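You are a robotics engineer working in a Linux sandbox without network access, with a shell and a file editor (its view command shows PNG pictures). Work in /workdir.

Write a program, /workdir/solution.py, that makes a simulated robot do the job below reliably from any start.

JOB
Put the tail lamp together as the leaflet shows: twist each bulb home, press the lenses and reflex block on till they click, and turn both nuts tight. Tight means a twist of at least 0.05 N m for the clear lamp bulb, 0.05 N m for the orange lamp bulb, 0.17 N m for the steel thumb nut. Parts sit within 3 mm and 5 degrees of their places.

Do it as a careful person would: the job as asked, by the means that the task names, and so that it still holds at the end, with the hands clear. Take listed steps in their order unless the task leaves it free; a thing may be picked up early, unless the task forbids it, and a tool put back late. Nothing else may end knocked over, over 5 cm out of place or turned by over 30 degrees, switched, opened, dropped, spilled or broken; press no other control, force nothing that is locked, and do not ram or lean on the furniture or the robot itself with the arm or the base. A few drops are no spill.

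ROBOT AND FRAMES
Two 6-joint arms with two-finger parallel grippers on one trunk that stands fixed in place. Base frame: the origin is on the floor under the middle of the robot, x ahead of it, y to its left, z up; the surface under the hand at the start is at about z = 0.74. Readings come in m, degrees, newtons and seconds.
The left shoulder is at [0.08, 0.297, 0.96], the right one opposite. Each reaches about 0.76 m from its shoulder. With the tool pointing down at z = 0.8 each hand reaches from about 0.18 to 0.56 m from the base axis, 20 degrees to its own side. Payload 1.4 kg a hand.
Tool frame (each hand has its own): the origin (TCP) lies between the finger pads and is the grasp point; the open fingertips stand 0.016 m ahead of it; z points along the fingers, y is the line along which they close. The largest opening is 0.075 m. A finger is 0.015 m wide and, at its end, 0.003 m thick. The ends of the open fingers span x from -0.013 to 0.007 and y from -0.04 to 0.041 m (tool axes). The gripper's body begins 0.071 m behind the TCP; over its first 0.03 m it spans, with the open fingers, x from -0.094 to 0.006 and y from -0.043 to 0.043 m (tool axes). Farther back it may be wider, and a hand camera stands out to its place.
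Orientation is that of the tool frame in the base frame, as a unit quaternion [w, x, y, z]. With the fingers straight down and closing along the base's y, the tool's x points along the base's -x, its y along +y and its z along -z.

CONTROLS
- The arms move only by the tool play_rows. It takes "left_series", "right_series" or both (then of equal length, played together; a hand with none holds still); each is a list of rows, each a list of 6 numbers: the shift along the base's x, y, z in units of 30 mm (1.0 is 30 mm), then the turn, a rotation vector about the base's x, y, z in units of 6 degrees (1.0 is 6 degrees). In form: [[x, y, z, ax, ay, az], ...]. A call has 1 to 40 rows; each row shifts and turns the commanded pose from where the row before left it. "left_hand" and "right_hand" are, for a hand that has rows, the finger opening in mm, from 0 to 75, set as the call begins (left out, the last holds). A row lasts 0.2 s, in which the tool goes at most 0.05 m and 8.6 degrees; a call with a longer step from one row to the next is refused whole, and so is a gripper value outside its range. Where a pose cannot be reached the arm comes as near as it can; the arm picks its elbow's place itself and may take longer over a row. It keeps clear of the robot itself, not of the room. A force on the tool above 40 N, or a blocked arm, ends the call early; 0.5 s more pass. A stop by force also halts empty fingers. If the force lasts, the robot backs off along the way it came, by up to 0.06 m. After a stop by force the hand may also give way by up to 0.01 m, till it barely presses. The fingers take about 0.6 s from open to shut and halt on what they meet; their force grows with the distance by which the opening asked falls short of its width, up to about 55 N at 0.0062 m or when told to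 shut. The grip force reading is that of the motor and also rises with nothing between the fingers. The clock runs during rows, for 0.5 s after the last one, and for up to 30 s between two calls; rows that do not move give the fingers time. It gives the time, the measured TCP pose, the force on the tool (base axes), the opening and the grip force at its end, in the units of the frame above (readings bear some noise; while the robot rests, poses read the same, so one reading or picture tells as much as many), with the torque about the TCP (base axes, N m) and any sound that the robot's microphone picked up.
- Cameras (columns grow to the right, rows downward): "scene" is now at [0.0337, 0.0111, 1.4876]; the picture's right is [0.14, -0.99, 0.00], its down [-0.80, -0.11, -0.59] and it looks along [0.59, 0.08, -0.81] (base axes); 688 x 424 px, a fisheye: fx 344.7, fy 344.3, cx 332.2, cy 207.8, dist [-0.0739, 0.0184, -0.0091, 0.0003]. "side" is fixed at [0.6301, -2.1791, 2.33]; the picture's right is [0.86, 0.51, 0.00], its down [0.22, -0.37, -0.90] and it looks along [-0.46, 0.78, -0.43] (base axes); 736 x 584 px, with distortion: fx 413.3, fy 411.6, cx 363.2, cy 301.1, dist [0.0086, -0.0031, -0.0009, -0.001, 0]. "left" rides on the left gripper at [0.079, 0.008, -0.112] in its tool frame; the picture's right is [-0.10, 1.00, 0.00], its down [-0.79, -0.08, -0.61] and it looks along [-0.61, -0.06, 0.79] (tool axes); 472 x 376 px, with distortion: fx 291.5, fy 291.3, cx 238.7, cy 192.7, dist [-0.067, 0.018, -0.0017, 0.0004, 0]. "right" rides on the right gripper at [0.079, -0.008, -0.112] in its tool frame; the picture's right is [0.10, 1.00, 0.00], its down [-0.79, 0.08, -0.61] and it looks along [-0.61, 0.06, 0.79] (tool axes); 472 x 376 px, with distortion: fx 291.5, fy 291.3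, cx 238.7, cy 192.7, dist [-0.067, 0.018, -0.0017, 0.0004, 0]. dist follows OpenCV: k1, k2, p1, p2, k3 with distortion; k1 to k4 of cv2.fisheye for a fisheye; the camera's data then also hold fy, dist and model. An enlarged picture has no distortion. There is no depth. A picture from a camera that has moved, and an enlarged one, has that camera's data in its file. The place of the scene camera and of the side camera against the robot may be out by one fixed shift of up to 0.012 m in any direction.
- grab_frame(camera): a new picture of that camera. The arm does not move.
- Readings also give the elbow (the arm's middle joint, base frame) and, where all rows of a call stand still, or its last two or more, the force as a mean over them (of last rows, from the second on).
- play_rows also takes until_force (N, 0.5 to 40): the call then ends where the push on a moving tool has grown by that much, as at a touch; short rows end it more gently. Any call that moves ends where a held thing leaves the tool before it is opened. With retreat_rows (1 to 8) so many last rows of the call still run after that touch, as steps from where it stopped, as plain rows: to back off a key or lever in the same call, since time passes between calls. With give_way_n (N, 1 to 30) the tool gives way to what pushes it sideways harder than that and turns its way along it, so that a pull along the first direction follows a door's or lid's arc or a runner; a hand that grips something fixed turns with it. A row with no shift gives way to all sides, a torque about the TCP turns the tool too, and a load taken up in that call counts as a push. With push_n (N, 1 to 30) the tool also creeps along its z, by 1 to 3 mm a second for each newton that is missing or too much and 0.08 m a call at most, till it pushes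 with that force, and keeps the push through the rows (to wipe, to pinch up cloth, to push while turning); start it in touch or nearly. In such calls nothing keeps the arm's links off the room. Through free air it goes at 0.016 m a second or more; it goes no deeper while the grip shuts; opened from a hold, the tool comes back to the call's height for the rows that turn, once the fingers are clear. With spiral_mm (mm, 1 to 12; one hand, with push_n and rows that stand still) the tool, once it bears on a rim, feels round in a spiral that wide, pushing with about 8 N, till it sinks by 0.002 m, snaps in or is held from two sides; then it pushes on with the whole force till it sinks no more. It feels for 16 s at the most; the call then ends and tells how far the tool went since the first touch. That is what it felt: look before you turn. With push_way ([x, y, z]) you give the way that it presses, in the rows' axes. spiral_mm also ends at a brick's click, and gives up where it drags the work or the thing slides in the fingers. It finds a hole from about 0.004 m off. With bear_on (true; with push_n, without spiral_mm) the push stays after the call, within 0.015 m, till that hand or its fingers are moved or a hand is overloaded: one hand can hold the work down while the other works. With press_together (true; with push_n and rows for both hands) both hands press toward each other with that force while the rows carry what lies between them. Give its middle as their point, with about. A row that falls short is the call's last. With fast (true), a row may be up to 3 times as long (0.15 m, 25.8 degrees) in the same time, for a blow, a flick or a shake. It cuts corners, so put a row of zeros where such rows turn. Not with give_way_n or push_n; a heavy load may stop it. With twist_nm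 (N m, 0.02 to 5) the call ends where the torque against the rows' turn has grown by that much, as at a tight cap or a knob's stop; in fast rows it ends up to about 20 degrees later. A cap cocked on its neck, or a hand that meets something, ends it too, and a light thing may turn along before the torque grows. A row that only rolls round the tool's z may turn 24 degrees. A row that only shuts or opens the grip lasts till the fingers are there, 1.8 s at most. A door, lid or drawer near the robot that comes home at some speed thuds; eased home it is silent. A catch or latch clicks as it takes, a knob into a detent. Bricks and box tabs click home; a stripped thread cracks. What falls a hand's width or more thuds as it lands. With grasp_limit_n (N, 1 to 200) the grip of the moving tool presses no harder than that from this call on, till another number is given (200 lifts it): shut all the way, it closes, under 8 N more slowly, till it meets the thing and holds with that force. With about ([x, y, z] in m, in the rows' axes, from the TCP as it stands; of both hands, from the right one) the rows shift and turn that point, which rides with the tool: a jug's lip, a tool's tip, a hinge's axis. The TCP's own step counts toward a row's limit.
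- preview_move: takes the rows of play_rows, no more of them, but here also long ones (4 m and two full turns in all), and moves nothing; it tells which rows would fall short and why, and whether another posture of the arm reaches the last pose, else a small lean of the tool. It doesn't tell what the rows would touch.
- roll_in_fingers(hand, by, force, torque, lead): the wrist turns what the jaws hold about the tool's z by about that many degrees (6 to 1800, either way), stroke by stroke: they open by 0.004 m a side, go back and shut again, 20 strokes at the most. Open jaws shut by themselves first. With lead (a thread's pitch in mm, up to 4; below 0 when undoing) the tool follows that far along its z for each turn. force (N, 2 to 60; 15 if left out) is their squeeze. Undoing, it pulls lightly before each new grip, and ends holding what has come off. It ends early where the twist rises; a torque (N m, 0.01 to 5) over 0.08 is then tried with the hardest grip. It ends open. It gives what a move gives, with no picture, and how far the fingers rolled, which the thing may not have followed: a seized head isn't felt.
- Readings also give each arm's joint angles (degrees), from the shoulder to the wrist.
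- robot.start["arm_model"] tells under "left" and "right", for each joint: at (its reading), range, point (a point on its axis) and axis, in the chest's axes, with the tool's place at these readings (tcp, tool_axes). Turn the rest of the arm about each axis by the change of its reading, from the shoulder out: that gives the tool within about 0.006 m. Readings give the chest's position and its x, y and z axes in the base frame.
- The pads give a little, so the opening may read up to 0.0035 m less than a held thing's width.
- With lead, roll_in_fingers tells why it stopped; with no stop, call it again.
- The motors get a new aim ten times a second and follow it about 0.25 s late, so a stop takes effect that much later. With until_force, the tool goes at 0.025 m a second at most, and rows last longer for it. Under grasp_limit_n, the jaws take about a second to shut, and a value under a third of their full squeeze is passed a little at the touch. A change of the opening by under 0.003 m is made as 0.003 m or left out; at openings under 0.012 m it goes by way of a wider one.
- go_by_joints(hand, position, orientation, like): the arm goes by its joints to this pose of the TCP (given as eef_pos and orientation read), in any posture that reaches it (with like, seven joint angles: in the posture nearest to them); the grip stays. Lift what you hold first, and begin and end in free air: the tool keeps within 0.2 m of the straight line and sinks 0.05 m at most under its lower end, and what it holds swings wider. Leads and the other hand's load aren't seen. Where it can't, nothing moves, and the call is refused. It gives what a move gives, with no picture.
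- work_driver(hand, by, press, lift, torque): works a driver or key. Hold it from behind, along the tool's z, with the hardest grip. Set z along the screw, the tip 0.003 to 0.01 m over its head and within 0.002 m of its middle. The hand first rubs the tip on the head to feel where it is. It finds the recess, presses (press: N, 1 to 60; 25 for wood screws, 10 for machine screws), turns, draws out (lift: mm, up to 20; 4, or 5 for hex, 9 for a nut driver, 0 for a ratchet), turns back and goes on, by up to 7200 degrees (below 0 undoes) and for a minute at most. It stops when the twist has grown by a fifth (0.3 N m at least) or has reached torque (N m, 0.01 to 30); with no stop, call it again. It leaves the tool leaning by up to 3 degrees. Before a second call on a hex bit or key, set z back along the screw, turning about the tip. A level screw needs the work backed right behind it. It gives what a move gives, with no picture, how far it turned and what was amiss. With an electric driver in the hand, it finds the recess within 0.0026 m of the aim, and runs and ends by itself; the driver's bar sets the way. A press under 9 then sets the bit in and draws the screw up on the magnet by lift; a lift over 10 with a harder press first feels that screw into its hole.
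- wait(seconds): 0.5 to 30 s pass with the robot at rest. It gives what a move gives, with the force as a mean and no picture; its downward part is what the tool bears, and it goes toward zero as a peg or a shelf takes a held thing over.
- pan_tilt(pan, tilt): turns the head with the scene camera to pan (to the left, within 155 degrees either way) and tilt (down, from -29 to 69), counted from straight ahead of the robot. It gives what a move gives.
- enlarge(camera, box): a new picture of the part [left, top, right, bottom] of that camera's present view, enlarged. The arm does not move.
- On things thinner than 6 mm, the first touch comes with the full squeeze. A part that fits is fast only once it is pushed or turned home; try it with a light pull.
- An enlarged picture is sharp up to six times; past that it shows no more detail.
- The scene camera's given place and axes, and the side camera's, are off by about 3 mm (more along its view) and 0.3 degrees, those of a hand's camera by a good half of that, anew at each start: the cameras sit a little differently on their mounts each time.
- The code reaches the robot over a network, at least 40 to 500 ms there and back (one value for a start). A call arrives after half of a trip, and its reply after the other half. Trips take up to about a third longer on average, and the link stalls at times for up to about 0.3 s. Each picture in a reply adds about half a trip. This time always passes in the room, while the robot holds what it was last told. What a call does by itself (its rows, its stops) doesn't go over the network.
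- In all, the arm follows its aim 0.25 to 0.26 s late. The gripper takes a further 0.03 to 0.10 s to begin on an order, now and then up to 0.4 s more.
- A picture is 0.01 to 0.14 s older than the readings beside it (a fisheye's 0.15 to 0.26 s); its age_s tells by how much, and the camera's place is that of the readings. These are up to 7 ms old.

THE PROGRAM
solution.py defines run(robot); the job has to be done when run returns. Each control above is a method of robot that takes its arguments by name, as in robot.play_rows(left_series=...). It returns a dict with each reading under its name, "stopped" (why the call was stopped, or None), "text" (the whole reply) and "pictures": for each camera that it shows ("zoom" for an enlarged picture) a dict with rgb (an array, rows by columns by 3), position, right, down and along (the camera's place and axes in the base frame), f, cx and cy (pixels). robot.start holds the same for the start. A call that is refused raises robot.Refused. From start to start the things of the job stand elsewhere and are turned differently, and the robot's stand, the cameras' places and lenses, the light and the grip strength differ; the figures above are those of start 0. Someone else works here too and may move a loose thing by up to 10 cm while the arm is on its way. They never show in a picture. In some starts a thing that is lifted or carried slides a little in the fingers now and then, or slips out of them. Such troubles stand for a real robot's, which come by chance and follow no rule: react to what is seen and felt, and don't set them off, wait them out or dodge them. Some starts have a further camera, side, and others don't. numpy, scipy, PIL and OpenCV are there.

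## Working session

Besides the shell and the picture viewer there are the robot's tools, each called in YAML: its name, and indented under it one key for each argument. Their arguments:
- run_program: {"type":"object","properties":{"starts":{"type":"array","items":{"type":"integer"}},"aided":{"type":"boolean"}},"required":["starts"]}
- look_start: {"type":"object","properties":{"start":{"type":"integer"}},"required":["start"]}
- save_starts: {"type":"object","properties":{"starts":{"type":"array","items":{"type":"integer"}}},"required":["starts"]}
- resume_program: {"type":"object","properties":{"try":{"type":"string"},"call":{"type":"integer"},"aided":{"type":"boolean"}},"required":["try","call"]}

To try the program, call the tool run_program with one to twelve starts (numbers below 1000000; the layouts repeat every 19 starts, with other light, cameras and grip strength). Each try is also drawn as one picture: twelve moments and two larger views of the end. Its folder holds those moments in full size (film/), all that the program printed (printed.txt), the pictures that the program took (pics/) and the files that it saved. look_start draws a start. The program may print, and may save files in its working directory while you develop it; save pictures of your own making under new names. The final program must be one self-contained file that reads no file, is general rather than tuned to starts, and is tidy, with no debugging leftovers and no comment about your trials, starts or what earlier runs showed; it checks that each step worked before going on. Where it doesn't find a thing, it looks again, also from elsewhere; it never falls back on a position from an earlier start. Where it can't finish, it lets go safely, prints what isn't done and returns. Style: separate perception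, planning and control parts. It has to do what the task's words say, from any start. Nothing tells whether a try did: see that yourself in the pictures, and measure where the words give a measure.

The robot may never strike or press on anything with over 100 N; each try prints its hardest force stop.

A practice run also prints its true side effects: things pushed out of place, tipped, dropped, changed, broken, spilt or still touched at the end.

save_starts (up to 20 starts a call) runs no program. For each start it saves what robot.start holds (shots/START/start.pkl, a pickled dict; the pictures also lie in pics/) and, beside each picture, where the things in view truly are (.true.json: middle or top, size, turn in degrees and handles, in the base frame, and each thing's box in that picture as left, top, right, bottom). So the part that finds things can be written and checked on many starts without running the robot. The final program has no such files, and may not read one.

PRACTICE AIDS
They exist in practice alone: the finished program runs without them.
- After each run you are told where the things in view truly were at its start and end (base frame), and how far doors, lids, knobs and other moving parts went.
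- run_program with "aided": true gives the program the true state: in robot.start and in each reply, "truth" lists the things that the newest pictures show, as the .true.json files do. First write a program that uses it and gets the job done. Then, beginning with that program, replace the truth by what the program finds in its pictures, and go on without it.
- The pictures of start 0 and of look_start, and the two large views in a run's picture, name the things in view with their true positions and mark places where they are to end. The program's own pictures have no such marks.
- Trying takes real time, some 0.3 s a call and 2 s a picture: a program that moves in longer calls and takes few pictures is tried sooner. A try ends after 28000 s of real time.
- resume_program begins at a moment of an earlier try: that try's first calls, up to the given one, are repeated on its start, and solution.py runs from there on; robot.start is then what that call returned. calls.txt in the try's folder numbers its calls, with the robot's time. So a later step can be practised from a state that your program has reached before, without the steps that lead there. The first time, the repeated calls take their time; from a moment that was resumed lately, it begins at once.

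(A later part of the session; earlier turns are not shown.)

View /workdir/view/a.png

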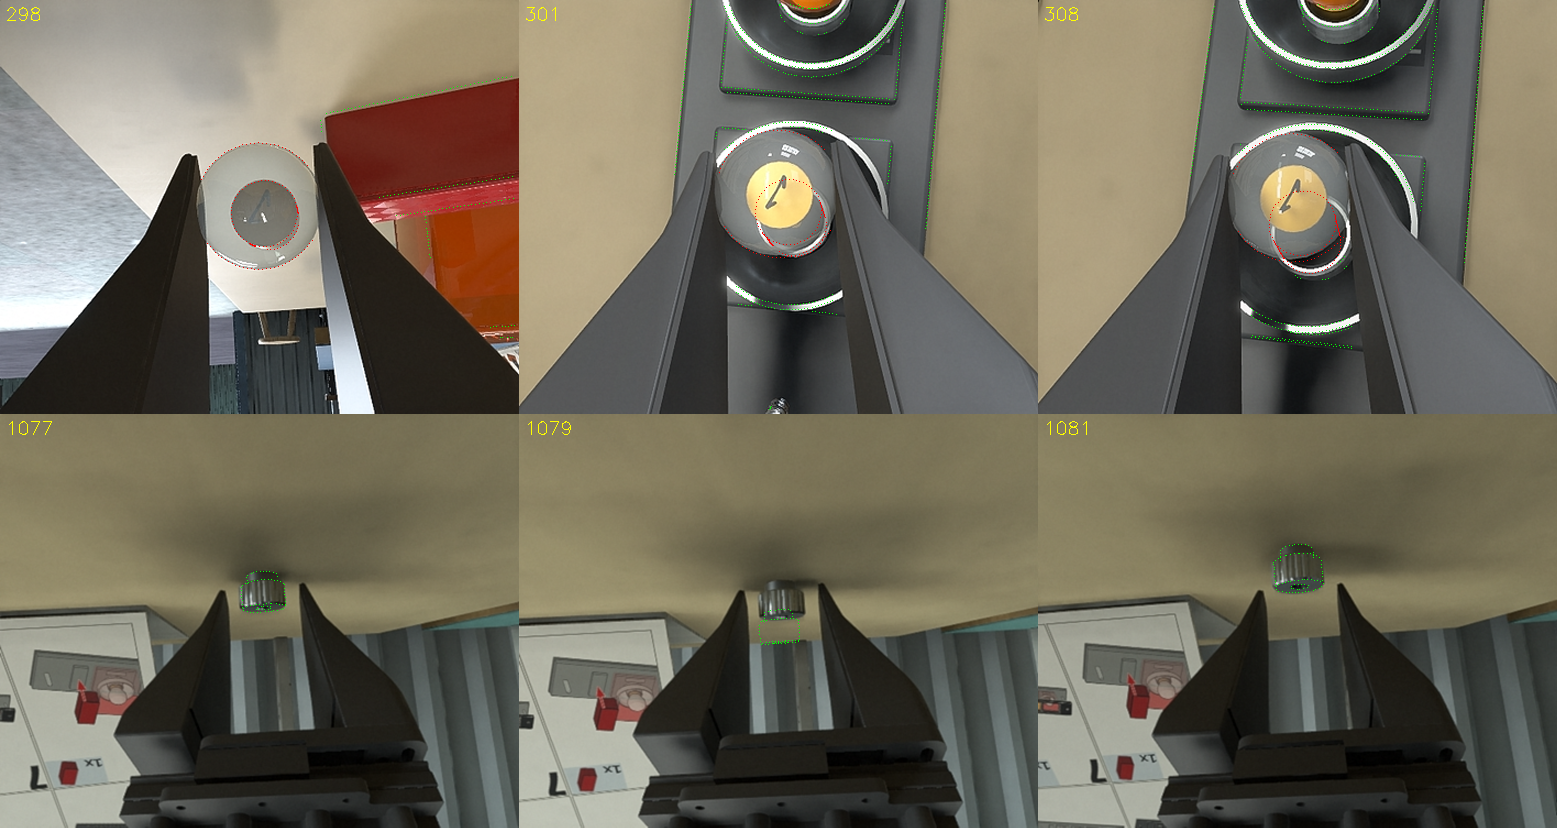

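```bash
cd /workdir && ls src dev runs | head -120 && wc -l src/* && cat src/i_eyes.py
```

```text
dev:
armfit.py
bias.py
brief
build.py
bundle.py
dbg.py
draw.py
drift.py
ds.py
ed.py
fingerfit.py
fit0.py
layouts.py
lg
lib.py
mont.py
montage0.py
off.py
plan_test.py
play.py
plot.py
pshapes.py
pt
reach.py
rect.py
replay.py
rp.py
sum.sh
survey_test.py
t.py
z_debug.py

runs:
002_start3
003_start0
004_start3
005_start18
006_start3
006_start5
007_start18
008_start18
009_start18
009_start37
010_start0
010_start18
011_start0
012_start18
012_start37
013_start18
014_start18
015_start18
016_start18
017_start37
018_start37
019_start37
020_start0
021_start19
021_start20
021_start21
021_start22
021_start23
021_start24
021_start25
021_start26
021_start27
021_start28
022_start29
022_start30
022_start31
022_start32
022_start33
022_start34
022_start35
022_start36
022_start56
023_start27
024_start20
024_start21
025_start19
025_start20
025_start21
025_start23
026_start19
026_start20
026_start21
026_start24
027_start19
027_start20
027_start21
028_start19
028_start20
028_start21
028_start24
029_start21
029_start27
029_start35
029_start36
030_start32
030_start36
030_start51
030_start55
031_start41
031_start42
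031_start46
031_start47
031_start52
031_start54
031_start70
031_start74
032_start76
032_start77
032_start78
032_start81
032_start82
032_start83
033_start86
033_start87
033_start88
033_start90
   157 src/a_geometry.py
   209 src/b_shapes.py
   160 src/c_parts.py
   220 src/d_vision.py
   242 src/e_survey.py
   211 src/f_bench.py
   408 src/g_plan.py
   247 src/h_arm.py
   236 src/i_eyes.py
   276 src/j_skills.py
   168 src/k_job.py
  2534 total
# =============================================================================
# Control: looking
# =============================================================================

FEW_POINTS = 20     # a thing with fewer edge points in sight counts as hidden


def camera_frame(picture):
    left, _, right = np.linalg.svd(np.stack([picture["right"], picture["down"], picture["along"]], axis=1))
    return pose(picture["position"], left @ right)


class Camera:
    """Takes pictures without distortion."""

    def __init__(self, link, name):
        picture = link.readings["pictures"][name]
        self.link, self.name, self.frame = link, name, camera_frame(picture)
        self.size = np.array(picture["rgb"].shape[1::-1])
        self.focal, self.centre = picture["f"], np.array([picture["cx"], picture["cy"]])
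        self.fisheye, self.bulge = picture.get("model") == "fisheye", picture.get("dist", [0.0])[0]

    def view(self, frame, point=None, width=None):
        """The whole picture, or a part of it, so many pixels wide, around a point."""
        corner, size = np.zeros(2), self.size
        if point is not None:
            local = carry(inverse(frame), point)
            slope = np.hypot(*local[:2]) / local[2]
            slope = np.arctan(slope) if self.fisheye else slope
            pixel = self.centre + self.focal * slope * (1 + self.bulge * slope ** 2) * unit(local[:2])
            size = np.minimum(width * (np.ones(2) if self.fisheye else self.size / self.size[0]), self.size)
            corner = np.clip(pixel - size / 2, 0, self.size - size)
        box = np.r_[corner, corner + size].astype(int).tolist()
        return View(self.link.call("enlarge", camera=self.name, box=box)["pictures"]["zoom"], frame)


class Overseer:
    """Keeps track of the things on the table with the scene camera. The arms have to be out of its way."""

    RANGE = np.array([(0.12, -0.85), (1.0, 0.75)])
    COARSE = (300, [(0.52, 0.3), (0.52, -0.3)])
    FINE = (190, [(0.74, 0.54), (0.7, 0.17), (0.7, -0.17), (0.74, -0.54),
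                  (0.38, 0.46), (0.38, 0.14), (0.38, -0.14), (0.38, -0.46)])
    GAZES = ((0, 60), (25, 50), (-25, 50))

    def __init__(self, link, bench):
        self.link, self.bench, self.camera = link, bench, Camera(link, "scene")
        self.gazes = 0

    def view(self, point, width):
        return self.camera.view(self.camera.frame, point, width)

    def _views(self, width, spots):
        return [self.view((x, y, TABLE), width) for x, y in spots]

    def _finder(self, views):
        chart, bench = Chart(views, *self.RANGE), self.bench
        if bench.table is None:
            bench.table = chart.table_outline()
            if bench.table is None:
                raise Mishap("the table is not to be seen")
            bench.leaflet = chart.leaflet_outline(bench.table)
        return Finder(chart, bench.table, bench.leaflet, bench.things)

    def look_anew(self):
        """Turns the head another way, finds out how high the camera truly is, and takes stock."""
        pan, tilt = self.GAZES[self.gazes % len(self.GAZES)]
        self.gazes += 1
        self.link.call("pan_tilt", pan=pan, tilt=tilt)
        self.link.call("wait", seconds=0.5)
        self.camera.frame = camera_frame(self.link.call("grab_frame", camera="scene")["pictures"]["scene"])
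        views = self._views(*self.FINE)
        finder = self._finder(views)
        if not self.bench.things:
            self._search(finder)
        if self.bench.things:
            eye = Leeway(self.bench.things, finder.chart.eye, spread(10 * MM, 0.3 * DEG))
            slides = [sliding(group, 4 * MM, 1 * DEG) for group in self.bench.groups]
            align(finder.chart, self.bench.things, [], [eye, *slides])
            self.camera.frame = inverse(eye.motion) @ self.camera.frame
            for slide in slides:
                slide.apply()
        for view in views:
            view.frame = self.camera.frame
        self._verify(self._finder(views))
        self._search(self._finder(views))

    def take_stock(self):
        """Makes sure of the known things' places, and looks for those that are missing."""
        if self.bench.missing() or self._doubtful(self._finder(self._views(*self.COARSE))):
            finder = self._finder(self._views(*self.FINE))
            self._verify(finder)
            self._search(finder)
        self.bench.hazards.clear()

    def _doubtful(self, finder):
        doubtful = [group[0] for group in self.bench.groups if finder.confirm(group) < SURE]
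        for thing in self.bench.things:
            thing.doubt = thing.doubt if thing in doubtful else 1 * MM
        return doubtful

    def _verify(self, finder):
        for thing in self._doubtful(finder):
            if thing is self.bench.plate:
                self._follow_lamp(finder)
            elif thing in self.bench.parts:
                self.bench.forget(thing)
        finder.known = list(self.bench.things)

    def _follow_lamp(self, finder):
        finder.known = self.bench.loose
        plate = finder.find("plate", "grey", least=0) or self.bench.plate
        moved = [thing.at(plate.frame @ inverse(self.bench.plate.frame) @ thing.frame) for thing in self.bench.lamp]
        if finder.confirm(moved) > SURE:
            for thing, there in zip(self.bench.lamp, moved):
                thing.frame = there.frame

    def _search(self, finder):
        bench = self.bench
        for kind, colour in bench.missing():
            seats = bench.free_holes() if kind == "bulb" else []
            if thing := finder.find(kind, colour, [bench.place_of(seat) for seat in seats]):
                bench.things.append(thing)
                finder.known.append(thing)


class HandEye:
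    """Finds out with a hand's camera where the hand is among the things, and how it holds a part."""

    def __init__(self, link, bench, arm):
        self.bench, self.arm, self.camera = bench, arm, Camera(link, arm.side)
        self.mount = inverse(arm.read) @ self.camera.frame

    def view(self, point=None, width=None):
        return self.camera.view(self.arm.tool @ self.mount, point, width)

    def learn_mount(self):
        """Corrects the camera's place on the hand by the wide open fingers; tells whether they showed well."""
        view, tool = self.view(), self.arm.tool
        fingers = Thing("hand", OPEN_FINGERS, tool)
        leeway = Leeway([fingers], view.eye, spread(2 * MM, 0.2 * DEG))
        support = align(view, [fingers], [], [leeway]).support()
        if support > 0.7:
            self.mount = inverse(tool) @ inverse(leeway.motion) @ view.frame
        return support > 0.85

    def _fit(self, view, focus, freedom, doubt, stray):
        """Fits all that may show, with the hand's pose in some doubt and the focus astray by about so much."""
        arm = self.arm
        groups = sorted((group for group in self.bench.groups
                         if arm.held not in group and (focus in group or any(map(view.may_show, group)))),
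                        key=lambda group: focus not in group)
        things = [thing for group in groups for thing in group]
        doubts = [max(group[0].doubt, stray * (focus in group)) for group in groups]
        leeways = [sliding(group, max(shift, 1 * MM), 1.5 * shift / group[0].shape.radius)
                   for group, shift in zip(groups, doubts)]
        if freedom is not None:
            leeways.insert(0, Leeway([focus], focus.position, freedom))
        leeways.insert(0, Leeway(things, arm.tool[:3, 3], doubt))
        screens = arm.screens() + ([replace(arm.held, frame=arm.tool @ arm.grip, swell=2 * MM)] if arm.held else [])
        return align(view, things, screens, leeways, searches=2), leeways

    def locate(self, focus, freedom=None):
        """Brings the hand's pose and the things' places into agreement with a picture.

        The focus has to show; freedom is a covariance by which it may lie otherwise than its group."""
        arm, view, sought, tries = self.arm, self.view(), self.bench.whole(focus), []
        doubt = arm.calibration.doubt(arm.read)
        for scale, shift, stray in ((2, 1.2, 0), (6, 3, 0), (1, 0.3, 0), (2, 1.2, 5), (16, 7, 7)):
            fit, leeways = self._fit(view, focus, freedom, scale * doubt + spread(shift * MM, 0.1 * shift * DEG),
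                                     stray * MM)
            shown = fit.support(sought if fit.sought(sought) > FEW_POINTS else None)
            merit = fit.support() + 0.3 * shown - 0.004 * (shift + stray)
            tries.append((merit, min(fit.support(), shown), fit, leeways))
            if min(fit.support(), shown + 0.1) > 0.75:
                break
        _, support, fit, (eye, *leeways) = max(tries, key=lambda found: found[0])
        if support < 0.45:
            if focus in self.bench.parts:
                self.bench.forget(focus)
            raise Mishap(f"the {focus.kind} does not show where it should be")
        information = np.linalg.inv(np.linalg.inv(fit.information / 6 + np.eye(6)) + spread(0.3 * MM, 0.2 * DEG))
        arm.calibration.learn(arm.read, inverse(eye.motion) @ arm.tool, information)
        for leeway in reversed(leeways):
            leeway.apply()
        return fit

    def check_surroundings(self, focus=None):
        """Locates the focus, if any, and makes sure that no loose part in view has been moved."""
        fit = self.locate(focus) if focus else self._fit(self.view(), None, None, spread(4 * MM, 0.5 * DEG), 0)[0]
        whole = self.bench.whole(focus)
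        if focus and not focus.questioned and fit.sought(whole) > FEW_POINTS and fit.support(whole) < 0.65:
            focus.questioned = True
            raise Mishap(f"the {focus.kind} may have been moved")
        for part in self.bench.parts:
            if fit.sought([part]) > 1.5 * FEW_POINTS and fit.support([part]) < 0.2:
                self.bench.forget(part)
                raise Mishap(f"a {part.kind} nearby has been moved")

    def check_lie(self, thing):
        """Makes sure from close by that a part on the table lies on the side that it was taken to lie on."""
        view, screens = self.view(thing.middle, 130), self.arm.screens()
        screens += [other for other in self.bench.things if other is not thing]
        scores = {}
        for rotation in [thing.frame[:3, :3]] + [rotation for lie in LIES[thing.kind] for rotation in turns_of(*lie)]:
            other = thing.at(resting(thing.shape, rotation, thing.middle))
            leeway = Leeway([other], other.middle, spread(3 * MM, [0, 0, 6 * DEG]))
            scores[other] = align(view, [other], screens, [leeway]).support() + 0.03 * (not scores)
            leeway.apply()
        best = max(scores, key=scores.get)
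        if scores[best] > 0.6 and angle_between(best.frame[:3, 2], thing.frame[:3, 2]) > 20 * DEG:
            thing.frame, thing.doubt = settled(best), 3 * MM
            raise Mishap(f"the {thing.kind} lies otherwise than it seemed to")

    def inspect(self):
        """Measures how the held part sits in the fingers."""
        arm, tool = self.arm, self.arm.tool
        part = arm.held.at(tool @ arm.grip)
        view, tries = self.view(part.middle, 80 + 5 * part.shape.radius / MM), []
        screens = arm.screens() + [thing for thing in self.bench.fitted if thing.kind in ("lens", "block")]
        play = 2.0 if SYMMETRY[part.kind] > 4 else 0.5
        for scale, slid, distrust in ((0.4, 0, 0.0), (1, 0, 0.05), (3, 0, 0.12), (7, 0, 0.2),
                                      (2, 0.2, 0.16), (2, 0.4, 0.18)):
            guess = part.at(shifted(part.frame, -EZ * slid * np.ptp(part.corners[:, 2])))
            leeway = Leeway([guess], carry(tool, PAD), spread(np.array([2, 0.7, 2]) * scale * MM,
                                                              np.array([play, 4, play]) * scale * DEG, tool[:3, :3]))
            fit = align(view, [guess], screens, [leeway])
            if not tries and fit.sought() < 2 * FEW_POINTS:
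                return
            tries.append((fit.support() - distrust, leeway.motion @ guess.frame))
            if tries[-1][0] > 0.76:
                break
        support, frame = max(tries, key=lambda found: found[0])
        if support < 0.42:
            raise Mishap(f"the {part.kind} does not sit in the fingers as it should")
        arm.grip = inverse(tool) @ frame
```

```bash
cd /workdir && cat src/j_skills.py
```

```text
# =============================================================================
# Control: what one hand does, guided by its camera
# =============================================================================

GRIP_FORCE = {"reflector": 45, "bulb": 45, "lens": 45, "block": 45, "nut": 200, "rim": 200, "plate": 200}
TIGHT_LAG = {"bulb": 1.7 * DEG, "nut": 2.8 * DEG}       # the wrist gives by a degree for 0.125 N m
THREAD_LEAD = 1 * MM / (360 * DEG)
DRAG_FORCE = 4.0
MOUTH_TRIES = 1.7 * MM * np.array([0 * EX, 0 * EX, -EX, EX, EY, -EY])
STIR_FORCE = {"reflector": 2.0, "bulb": 1.2, "lens": 2.0, "block": 2.0, "nut": 1.4, "rim": 2.0}


class Hand:
    """An arm with its camera. Each skill checks its outcome and raises a Mishap if that is amiss."""

    def __init__(self, link, bench, side):
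        self.link, self.bench = link, bench
        self.arm = Arm(link, side)
        self.eye = HandEye(link, bench, self.arm)
        self.parked = False

    def travel(self, goal, opening=None):
        path = plan_path(self.bench, self.arm, goal, max(opening or 0, self.arm.opening))
        if path is None:
            raise Mishap(f"the {self.arm.side} hand has no free way")
        self.parked = False
        self.arm.follow(path, opening=opening)
        self.arm.check_unhindered()

    def approach(self, goal, opening=None, focus=None):
        self.travel(goal, opening)
        if focus and len(LIES[focus.kind]) > 1:
            self.eye.check_lie(focus)
        self.eye.check_surroundings(focus)

    def outstretched(self, bearing, reach, height, lean=0.0, aside=0.0):
        """A pose of the tool at some bearing and reach from the arm's root."""
        place = self.arm.kinematics.root * [1, 1, 0] + turn(EZ * bearing) @ [reach, 0, height]
        return leaning(place, bearing + aside, lean)

    def park(self):
        """Takes the arm out of the way of the other one and of the scene camera."""
        if not self.parked:
            self.travel(self.outstretched(88 * DEG * self.arm.mirror, 0.26, 0.98))
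            self.parked = True

    def calibrate(self):
        """Learns where the camera and the tool truly are, from a few looks at the plate."""
        plate, mounted = self.bench.plate, False
        way = plate.position - self.arm.kinematics.root
        for reach, height, lean, aside in ((0.42, 0.93, 15, 0), (0.47, 0.89, 25, 25), (0.44, 0.88, 15, -25)):
            self.travel(self.outstretched(np.arctan2(way[1], way[0]), reach, height, lean * DEG, aside * DEG), WIDEST)
            mounted = mounted or self.eye.learn_mount()
            self.eye.locate(plate)

    def close_in(self, focus, local, heights, tolerance, spot=PAD):
        """Comes down by these heights over a pose in the focus' frame till a spot of the tool is right above it."""
        arm = self.arm
        for height in heights:
            goal, tool = shifted(focus.frame @ local, EZ * height), arm.tool
            miss = carry(goal, spot) - carry(tool, spot)
            aligned = np.linalg.norm(difference(goal, tool)[1]) < 0.8 * DEG
            if aligned and np.linalg.norm(miss[:2]) < tolerance and abs(miss[2]) < 1.5 * MM + height / 20:
                return
            arm.creep(shifted(tool, miss) if aligned else goal)
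            arm.check_unhindered()
            self.eye.locate(focus)

    def pick(self, hop):
        arm, thing = self.arm, hop.thing
        focus = self.bench.plate if thing in self.bench.fitted else thing
        take = inverse(focus.frame) @ thing.frame @ hop.take
        self.approach(shifted(focus.frame @ take, EZ * 50 * MM), hop.opening, focus)
        self.close_in(focus, take, np.array([28, 26, 24]) * MM, 2 * MM)
        focus.doubt = 0.2 * MM      # from farther down, its heading shows less well
        self.close_in(focus, take, np.array([1, 0, 0]) * MM, 1.2 * MM)
        arm.set_fingers(0, GRIP_FORCE[thing.kind])
        if abs(arm.opening + 1 * MM - hop.grasp.width) > 3 * MM:
            arm.set_fingers(hop.opening)
            raise Mishap(f"the fingers missed the {thing.kind}")
        grip = inverse(arm.tool) @ thing.frame
        arm.held, arm.grip = thing, shifted(grip, -EY * carry(grip @ hop.take, PAD)[1])
        self.bench.unseat(thing)
        arm.rise(25 * MM)
        self.eye.inspect()

    def let_go(self, opening, frame):
        """Leaves the held part, which is then taken to lie at a frame."""
        arm, thing = self.arm, self.arm.held
        thing.frame, thing.doubt, arm.held = frame, 3 * MM, None
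        arm.follow([arm.tool], pause=0)     # takes the strain out of the joints
        arm.set_fingers(opening)
        arm.rise(40 * MM)

    def put_down(self, places):
        arm = self.arm
        frame, opening = self._plan_leave(places)
        goal = frame @ inverse(arm.grip)
        self.approach(shifted(goal, EZ * 60 * MM))
        self.bench.hazards.append(frame[:3, 3])     # in case that the way down is blocked
        arm.follow(straight(arm.tool, shifted(goal, EZ * 15 * MM), 9 * MM))
        arm.creep(shifted(goal, -EZ * 1.5 * MM))
        self.bench.hazards.pop()
        self.let_go(opening, settled(arm.held.at(frame)))

    def _plan_leave(self, places):
        plan = plan_leave(self.bench, self.arm, places)
        if plan is None:
            raise Mishap(f"the {self.arm.held.kind} cannot be brought to its place with this grip")
        return plan

    def insert(self, seat):
        """Brings the held part down into a seat and leaves it there."""
        arm, thing, base, levels = self.arm, self.arm.held, self.bench.first(seat.base), seat.levels
        frame, opening = self._plan_leave([self.bench.place_of(seat)])
        local = shifted(inverse(base.frame) @ frame, -EZ * levels.release)
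        self.travel(shifted(base.frame @ local @ inverse(arm.grip), EZ * levels.entry))
        self.eye.locate(base)
        self.eye.inspect()
        self.close_in(base, local @ inverse(arm.grip), [levels.entry - 3 * MM], 3 * MM, arm.grip[:3, 3])
        for mouth in levels.mouths:
            self._pass_mouth(base, shifted(local, EZ * mouth))
        self._lower(base, shifted(local, EZ * levels.release))
        self.let_go(opening, shifted(base.frame @ local, EZ * levels.rest))

    def _miss(self, base, local):
        """How far the held part's foot is from a pose in the base's frame."""
        return (self.arm.tool @ self.arm.grip - base.frame @ local)[:3, 3]

    def _pass_mouth(self, base, local):
        """Lines the held part up just above a mouth and works it in; failing that, a little to each side."""
        arm = self.arm

        def inside():
            self.eye.locate(base)
            self.eye.inspect()
            miss = self._miss(base, local)
            return miss[2] < -2.6 * MM and np.linalg.norm(miss[:2]) < 4.5 * MM

        for aside in MOUTH_TRIES:
            aim = shifted(local, turn(EZ * (heading(arm.tool) - heading(base.frame))) @ aside)
            self.close_in(base, aim @ inverse(arm.grip), np.array([5, 3.5, 2.5, 2]) * MM, 1 * MM, arm.grip[:3, 3])
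            arm.creep(shifted(arm.tool, -self._miss(base, aim) - EZ * 5.5 * MM), 3 * MM)
            if inside():
                return
            self._stir(base, aim, 3.5 * MM)
            if inside():
                return
            arm.rise(10 * MM)
            self.eye.locate(base)
        raise Mishap(f"the {arm.held.kind} does not go into its seat")

    def _lower(self, base, local):
        """Takes the held part on down to a pose in the base's frame, and works it loose where it sticks."""
        arm = self.arm
        for push, enough in np.array([(2, 1.8), (6, 1.8), (7, 1.8), (12, 4), (20, 4)]) * MM:
            if (height := self._miss(base, local)[2]) < enough:
                break
            if push > 6 * MM:
                self._stir(base, shifted(local, EZ * height), min(height - 1 * MM, 3.5 * MM))
            goal = shifted(base.frame @ local, np.r_[self._miss(base, local)[:2] / 2, -push])
            arm.follow(straight(arm.tool, goal @ inverse(arm.grip), 4 * MM))
            self.eye.locate(base)
        *aside, height = self._miss(base, local)
        if height > 4 * MM or np.linalg.norm(aside) > 6 * MM:
            raise Mishap(f"the {arm.held.kind} does not go down into its seat")

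    def _stir(self, base, local, depth):
        """Bears lightly on a mouth, twisting and feeling round in growing circles, till the part sinks or slides."""
        arm, foot = self.arm, base.frame @ local
        angles, twist = np.arange(10) * np.pi / 4, min(2 * MM / arm.held.shape.radius, 2.5 * DEG)
        for aside in np.geomspace(0.45, STIR_FORCE[arm.held.kind], 6):
            tools = np.array([turned(foot, EZ * twist * np.sin(0.55 * angle)) for angle in angles]) @ inverse(arm.grip)
            forces = aside * np.column_stack([np.cos(angles), np.sin(angles), 0 * angles]) - (1.7 + aside) * EZ
            arm.push(tools, arm.grip[:3, 3], forces, pause=0)
            miss = self._miss(base, local)
            if miss[2] < -depth or np.linalg.norm(miss[:2]) > 4 * MM:
                break
            angles += 10 * np.pi / 4
        else:
            arm.push(foot @ inverse(arm.grip), arm.grip[:3, 3], np.outer([3.5, 4.5, 5], -EZ))
        arm.push(foot @ inverse(arm.grip), arm.grip[:3, 3], np.outer([2], -EZ), pause=0)

    def withdraw(self):
        """Gets clear of the work after a mishap, and puts down what is held."""
        arm = self.arm
        if not arm.held and arm.squeezing:
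            arm.set_fingers(arm.opening + 6 * MM)
        if arm.tool[2, 3] < TABLE + 0.1:
            arm.rise(40 * MM)
        arm.restate()
        if arm.held:
            self.put_down(free_places(self.bench, arm.held) or [arm.held.frame])

    def check_seated(self, seat, height):
        """Makes sure that the part in a seat stands straight, and no higher than this."""
        thing, plate = seat.thing, self.bench.plate
        local = inverse(plate.frame) @ thing.frame
        try:
            self.eye.locate(thing, spread(np.array([0.7, 0.7, 3]) * MM, np.array([2, 2, 0.5]) * DEG))
            seen = inverse(plate.frame) @ thing.frame
        finally:
            thing.frame = plate.frame @ local
        if seen[2, 3] > height + 3 * MM or angle_between(seen[:3, 2], EZ) > 8 * DEG:
            raise Mishap(f"the {seat.name} does not sit as it should")

    def drag(self, drag):
        """Bears on a part with a fingertip and draws it along the table."""
        arm, thing = self.arm, drag.thing
        self.approach(shifted(thing.frame @ drag.take, EZ * 35 * MM), WIDEST, thing)
        self.close_in(thing, drag.take, np.array([10, 6, 5]) * MM, 2 * MM, drag.spot)
        start, bearing = thing.frame @ drag.take, -DRAG_FORCE * EZ
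        path = straight(start, shifted(start, drag.pull), 4 * MM)
        arm.push(start, drag.spot, np.outer([0, 0.4, 0.7, 1], bearing), pause=0)
        self.bench.forget(thing)
        arm.push(np.array(path), drag.spot, [bearing + 0.5 * DRAG_FORCE * unit(drag.pull)] * len(path))
        arm.push(arm.tool, drag.spot, np.outer([0.7, 0.3, 0], bearing), pause=0)
        arm.rise(35 * MM)

    def press(self, tool, strengths):
        """Presses ever harder with the shut fingers at this pose; tells whether something clicked."""
        arm, plate = self.arm, self.bench.plate
        local = inverse(plate.frame) @ tool
        self.approach(shifted(tool, EZ * 25 * MM), 0.0, plate)
        self.close_in(plate, local, np.array([6, 4]) * MM, 2 * MM, FINGERTIP)
        arm.creep(shifted(plate.frame @ local, -EZ * 3 * MM), 4 * MM)
        for forces in itertools.pairwise((1, *strengths)):
            arm.push(arm.tool, FINGERTIP, np.outer(np.linspace(*forces, 5)[1:], -EZ), pause=3)
            if clicked := self.link.has_heard("snap"):
                break
        arm.push(arm.tool, FINGERTIP, np.outer([10, 5, 2, 0], -EZ))
        arm.rise(30 * MM)
        return clicked

    def twist(self, seat, stroke, most):
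        """Turns a seated part clockwise, stroke by stroke; tells whether it got tight."""
        arm, thing, plate = self.arm, seat.thing, self.bench.plate

        def arc(start, end, lift=0.0):
            bearings = np.linspace(start, end, int(abs(end - start) / (7.5 * DEG)) + 2)[1:]
            return [shifted(twisting_tool(thing, bearing, stroke.lean), EZ * lift) for bearing in bearings]

        self.approach(arc(stroke.start, stroke.start, 40 * MM)[0], stroke.opening, plate)
        self.close_in(plate, inverse(plate.frame) @ arc(stroke.start, stroke.start)[0], [22 * MM, 20 * MM], 1.5 * MM)
        tight, gripped, total = False, True, 0.0
        while gripped and not tight and total < most:
            if total:
                arm.follow(arc(stroke.end, stroke.start, 2 * MM))
                self.eye.locate(plate)
            self.close_in(plate, inverse(plate.frame) @ arc(stroke.start, stroke.start)[0], [1 * MM] * 2, 2 * MM)
            arm.creep(arc(stroke.start, stroke.start)[0])
            arm.set_fingers(0, GRIP_FORCE[thing.kind])
            if gripped := arm.opening > 15 * MM:
                room = thing.position[2] - TABLE - seat.levels.home
                tight, angle = self._stroke(arc, stroke, TIGHT_LAG[thing.kind], warily=room < 0.1 * MM)
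                total += max(angle, 5 * DEG)
                thing.frame = shifted(thing.frame, -EZ * (room if tight else min(room, THREAD_LEAD * angle)))
            arm.set_fingers(stroke.opening)
        arm.rise(35 * MM)
        return tight

    def _stroke(self, arc, stroke, tight_lag, warily):
        """Turns the gripped part freely, and by small steps where it resists. Tells if it is tight, and the angle."""
        arm, bearing, small_steps = self.arm, stroke.start, 8 * warily
        while bearing > stroke.end + 1e-6:
            if small_steps:
                goal = max(bearing - 2.5 * DEG, stroke.end)
                arm.follow(arc(bearing, goal, -1 * MM), pause=2)
                bearing, small_steps = goal, small_steps - 1
            elif arm.follow(arc(bearing, stroke.end, -1 * MM), twist_nm=0.12):
                bearing, small_steps = bearing + wrap(heading(arm.tool) + np.pi - bearing), 8
            else:
                bearing = stroke.end
            if arm.lag > tight_lag:
                return True, stroke.start - bearing
        return False, stroke.start - bearing
```

```bash
cd /workdir && cat src/k_job.py
```

```text
# =============================================================================
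# The job
# =============================================================================

PATIENCE = 30       # attempts in a row that make no further part fast, before giving up
# For parts that are twisted: the opening between strokes, the stroke wanted, and the most that they may need.
TWISTS = {"bulb": (34 * MM, 110 * DEG, 300 * DEG), "nut": (30 * MM, 200 * DEG, 4000 * DEG)}

CLICK_FORCES, NUDGE_FORCES = (15, 22, 28, 34), (10,)
NUDGE_SPOTS = {"reflector": (24, 0), "rim": (165, 20)}      # for parts that only lie in their seats


class Fitter:
    """Works through the leaflet's steps."""

    def __init__(self, robot):
        self.link, self.bench = Link(robot), Bench()
        self.overseer = Overseer(self.link, self.bench)
        self.hands = [Hand(self.link, self.bench, side) for side in SIDES]
        self.arms = [hand.arm for hand in self.hands]
        self.uncalibrated, self.troubled = list(self.hands), []
        self.planner = Planner(self.bench, self.arms)

    def undone(self):
        return [seat for seat in self.bench.seats if not seat.fast]

    def work(self):
        fewest, idle = len(self.undone()), 0
        while self.undone() and idle < PATIENCE:
            self.attempt(self.advance)
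            if self.link.has_heard("pop"):      # a catch has let go, and it could be any of them
                for seat in self.bench.seats:
                    seat.fast &= not seat.clicked and seat.kind != "nut"
            idle = 0 if len(self.undone()) < fewest else idle + 1
            fewest = min(fewest, len(self.undone()))

    def leave(self):
        """Lets go of everything and takes the hands clear."""
        for hand in self.troubled:
            self.attempt(hand.withdraw)
        for hand in self.hands:
            self.attempt(hand.park)

    def attempt(self, action):
        try:
            action()
        except Mishap as mishap:
            print(f"Mishap: {mishap}.")
            self.troubled = [hand for hand in self.hands if not hand.parked]

    def advance(self):
        """Does the next thing that there is to do."""
        step = next(step for step in self.bench.steps if self.undone()[0] in step)
        filled = [seat for seat in step if seat.thing and not seat.fast]
        if self.troubled:
            self.troubled.pop().withdraw()
        elif not self.bench.plate:
            self.park()
            self.overseer.look_anew()
            if not self.bench.plate:
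                raise Mishap("the back plate is not to be seen")
        elif self.uncalibrated:
            self.hand_of(self.uncalibrated[-1].arm).calibrate()
            self.uncalibrated.pop()
        elif filled and filled[0].failures > 1:
            self.reseat(filled[0])
        elif filled:
            self.fasten(filled[0])
        else:
            self.fetch([seat for seat in step if not seat.thing])

    def park(self):
        for hand in self.hands:
            hand.park()

    def hand_of(self, arm):
        """The hand of an arm, with the other one out of its way."""
        hand, other = sorted(self.hands, key=lambda hand: hand.arm is not arm)
        other.park()
        return hand

    def fetch(self, seats):
        """Makes one move towards filling one of these seats."""
        self.park()
        self.overseer.take_stock()
        move = self.planner.prepare() or self.planner.next_move(seats)
        if move is None:
            self.overseer.look_anew()
            raise Mishap(f"no part for the {seats[0].name} is in sight and in reach")
        if isinstance(move, Drag):
            self.hand_of(move.arm).drag(move)
        else:
            self.make_hop(move)

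    def make_hop(self, hop):
        hand = self.hand_of(hop.arm)
        self.planner.shunned.append(hop.thing.frame @ hop.take)
        hand.pick(hop)
        self.planner.shunned[-1] = hop.place @ hop.leave
        if hop.seat is None:
            hand.put_down([hop.place])
        else:
            hand.insert(hop.seat)
        if hop.seat in self.bench.seats:
            hop.seat.thing = hop.thing
            hand.check_seated(hop.seat, hop.seat.levels.rest)
            hop.seat.fast = hop.seat.kind in NUDGE_SPOTS
        self.planner.shunned.pop()

    def reseat(self, seat):
        """Takes a part that will not go home and seats it anew; if it cannot be taken, it is sought elsewhere."""
        seat.failures += 1
        if hop := seat.failures < 5 and self.planner.route(seat.thing, seats=[seat]):
            self.make_hop(hop)
        else:
            self.bench.forget(seat.thing)

    def fasten(self, seat):
        if seat.kind in TWISTS:
            self.twist_home(seat)
        elif seat.kind in NUDGE_SPOTS:
            self.nudge_home(seat)
        else:
            self.press_home(seat)
        seat.fast, seat.failures = True, 0

    def twist_home(self, seat):
        opening, wanted, most = TWISTS[seat.kind]
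        stroke = plan_stroke(self.bench, self.arms, seat, opening, wanted)
        if stroke is None:
            raise Mishap(f"there is no room to turn the {seat.name}")
        hand = self.hand_of(stroke.arm)
        if not hand.twist(seat, stroke, most):
            seat.failures += 1
            raise Mishap(f"the {seat.name} does not get tight")
        hand.check_seated(seat, seat.levels.home)

    def press(self, seat, spot, forces):
        """Presses on a spot of a seated part's top; gives the hand that did it."""
        thing = seat.thing
        point = carry(thing.frame, np.r_[np.multiply(spot, MM), thing.shape.corners[:, 2].max()])
        plan = plan_press(self.bench, self.arms, thing, point)
        if plan is None:
            raise Mishap(f"there is no room to press the {seat.name}")
        hand = self.hand_of(plan[0])
        seat.clicked |= hand.press(plan[1], forces)
        return hand

    def press_home(self, seat):
        self.press(seat, (0, 0), CLICK_FORCES)
        if not seat.clicked:
            seat.failures += 1
            raise Mishap(f"the {seat.name} does not click")
        seat.thing.frame = self.bench.place_of(seat, seat.levels.home)

    def nudge_home(self, seat):
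        for side in (-1, 1):
            hand = self.press(seat, np.multiply(NUDGE_SPOTS[seat.kind], side), NUDGE_FORCES)
        seat.failures += 1
        hand.check_seated(seat, seat.levels.home)


def run(robot):
    fitter = Fitter(robot)
    fitter.work()
    fitter.leave()
    undone = ", ".join(seat.name for seat in fitter.undone())
    print(f"Not done: {undone}." if undone else "The tail lamp is put together.")
```

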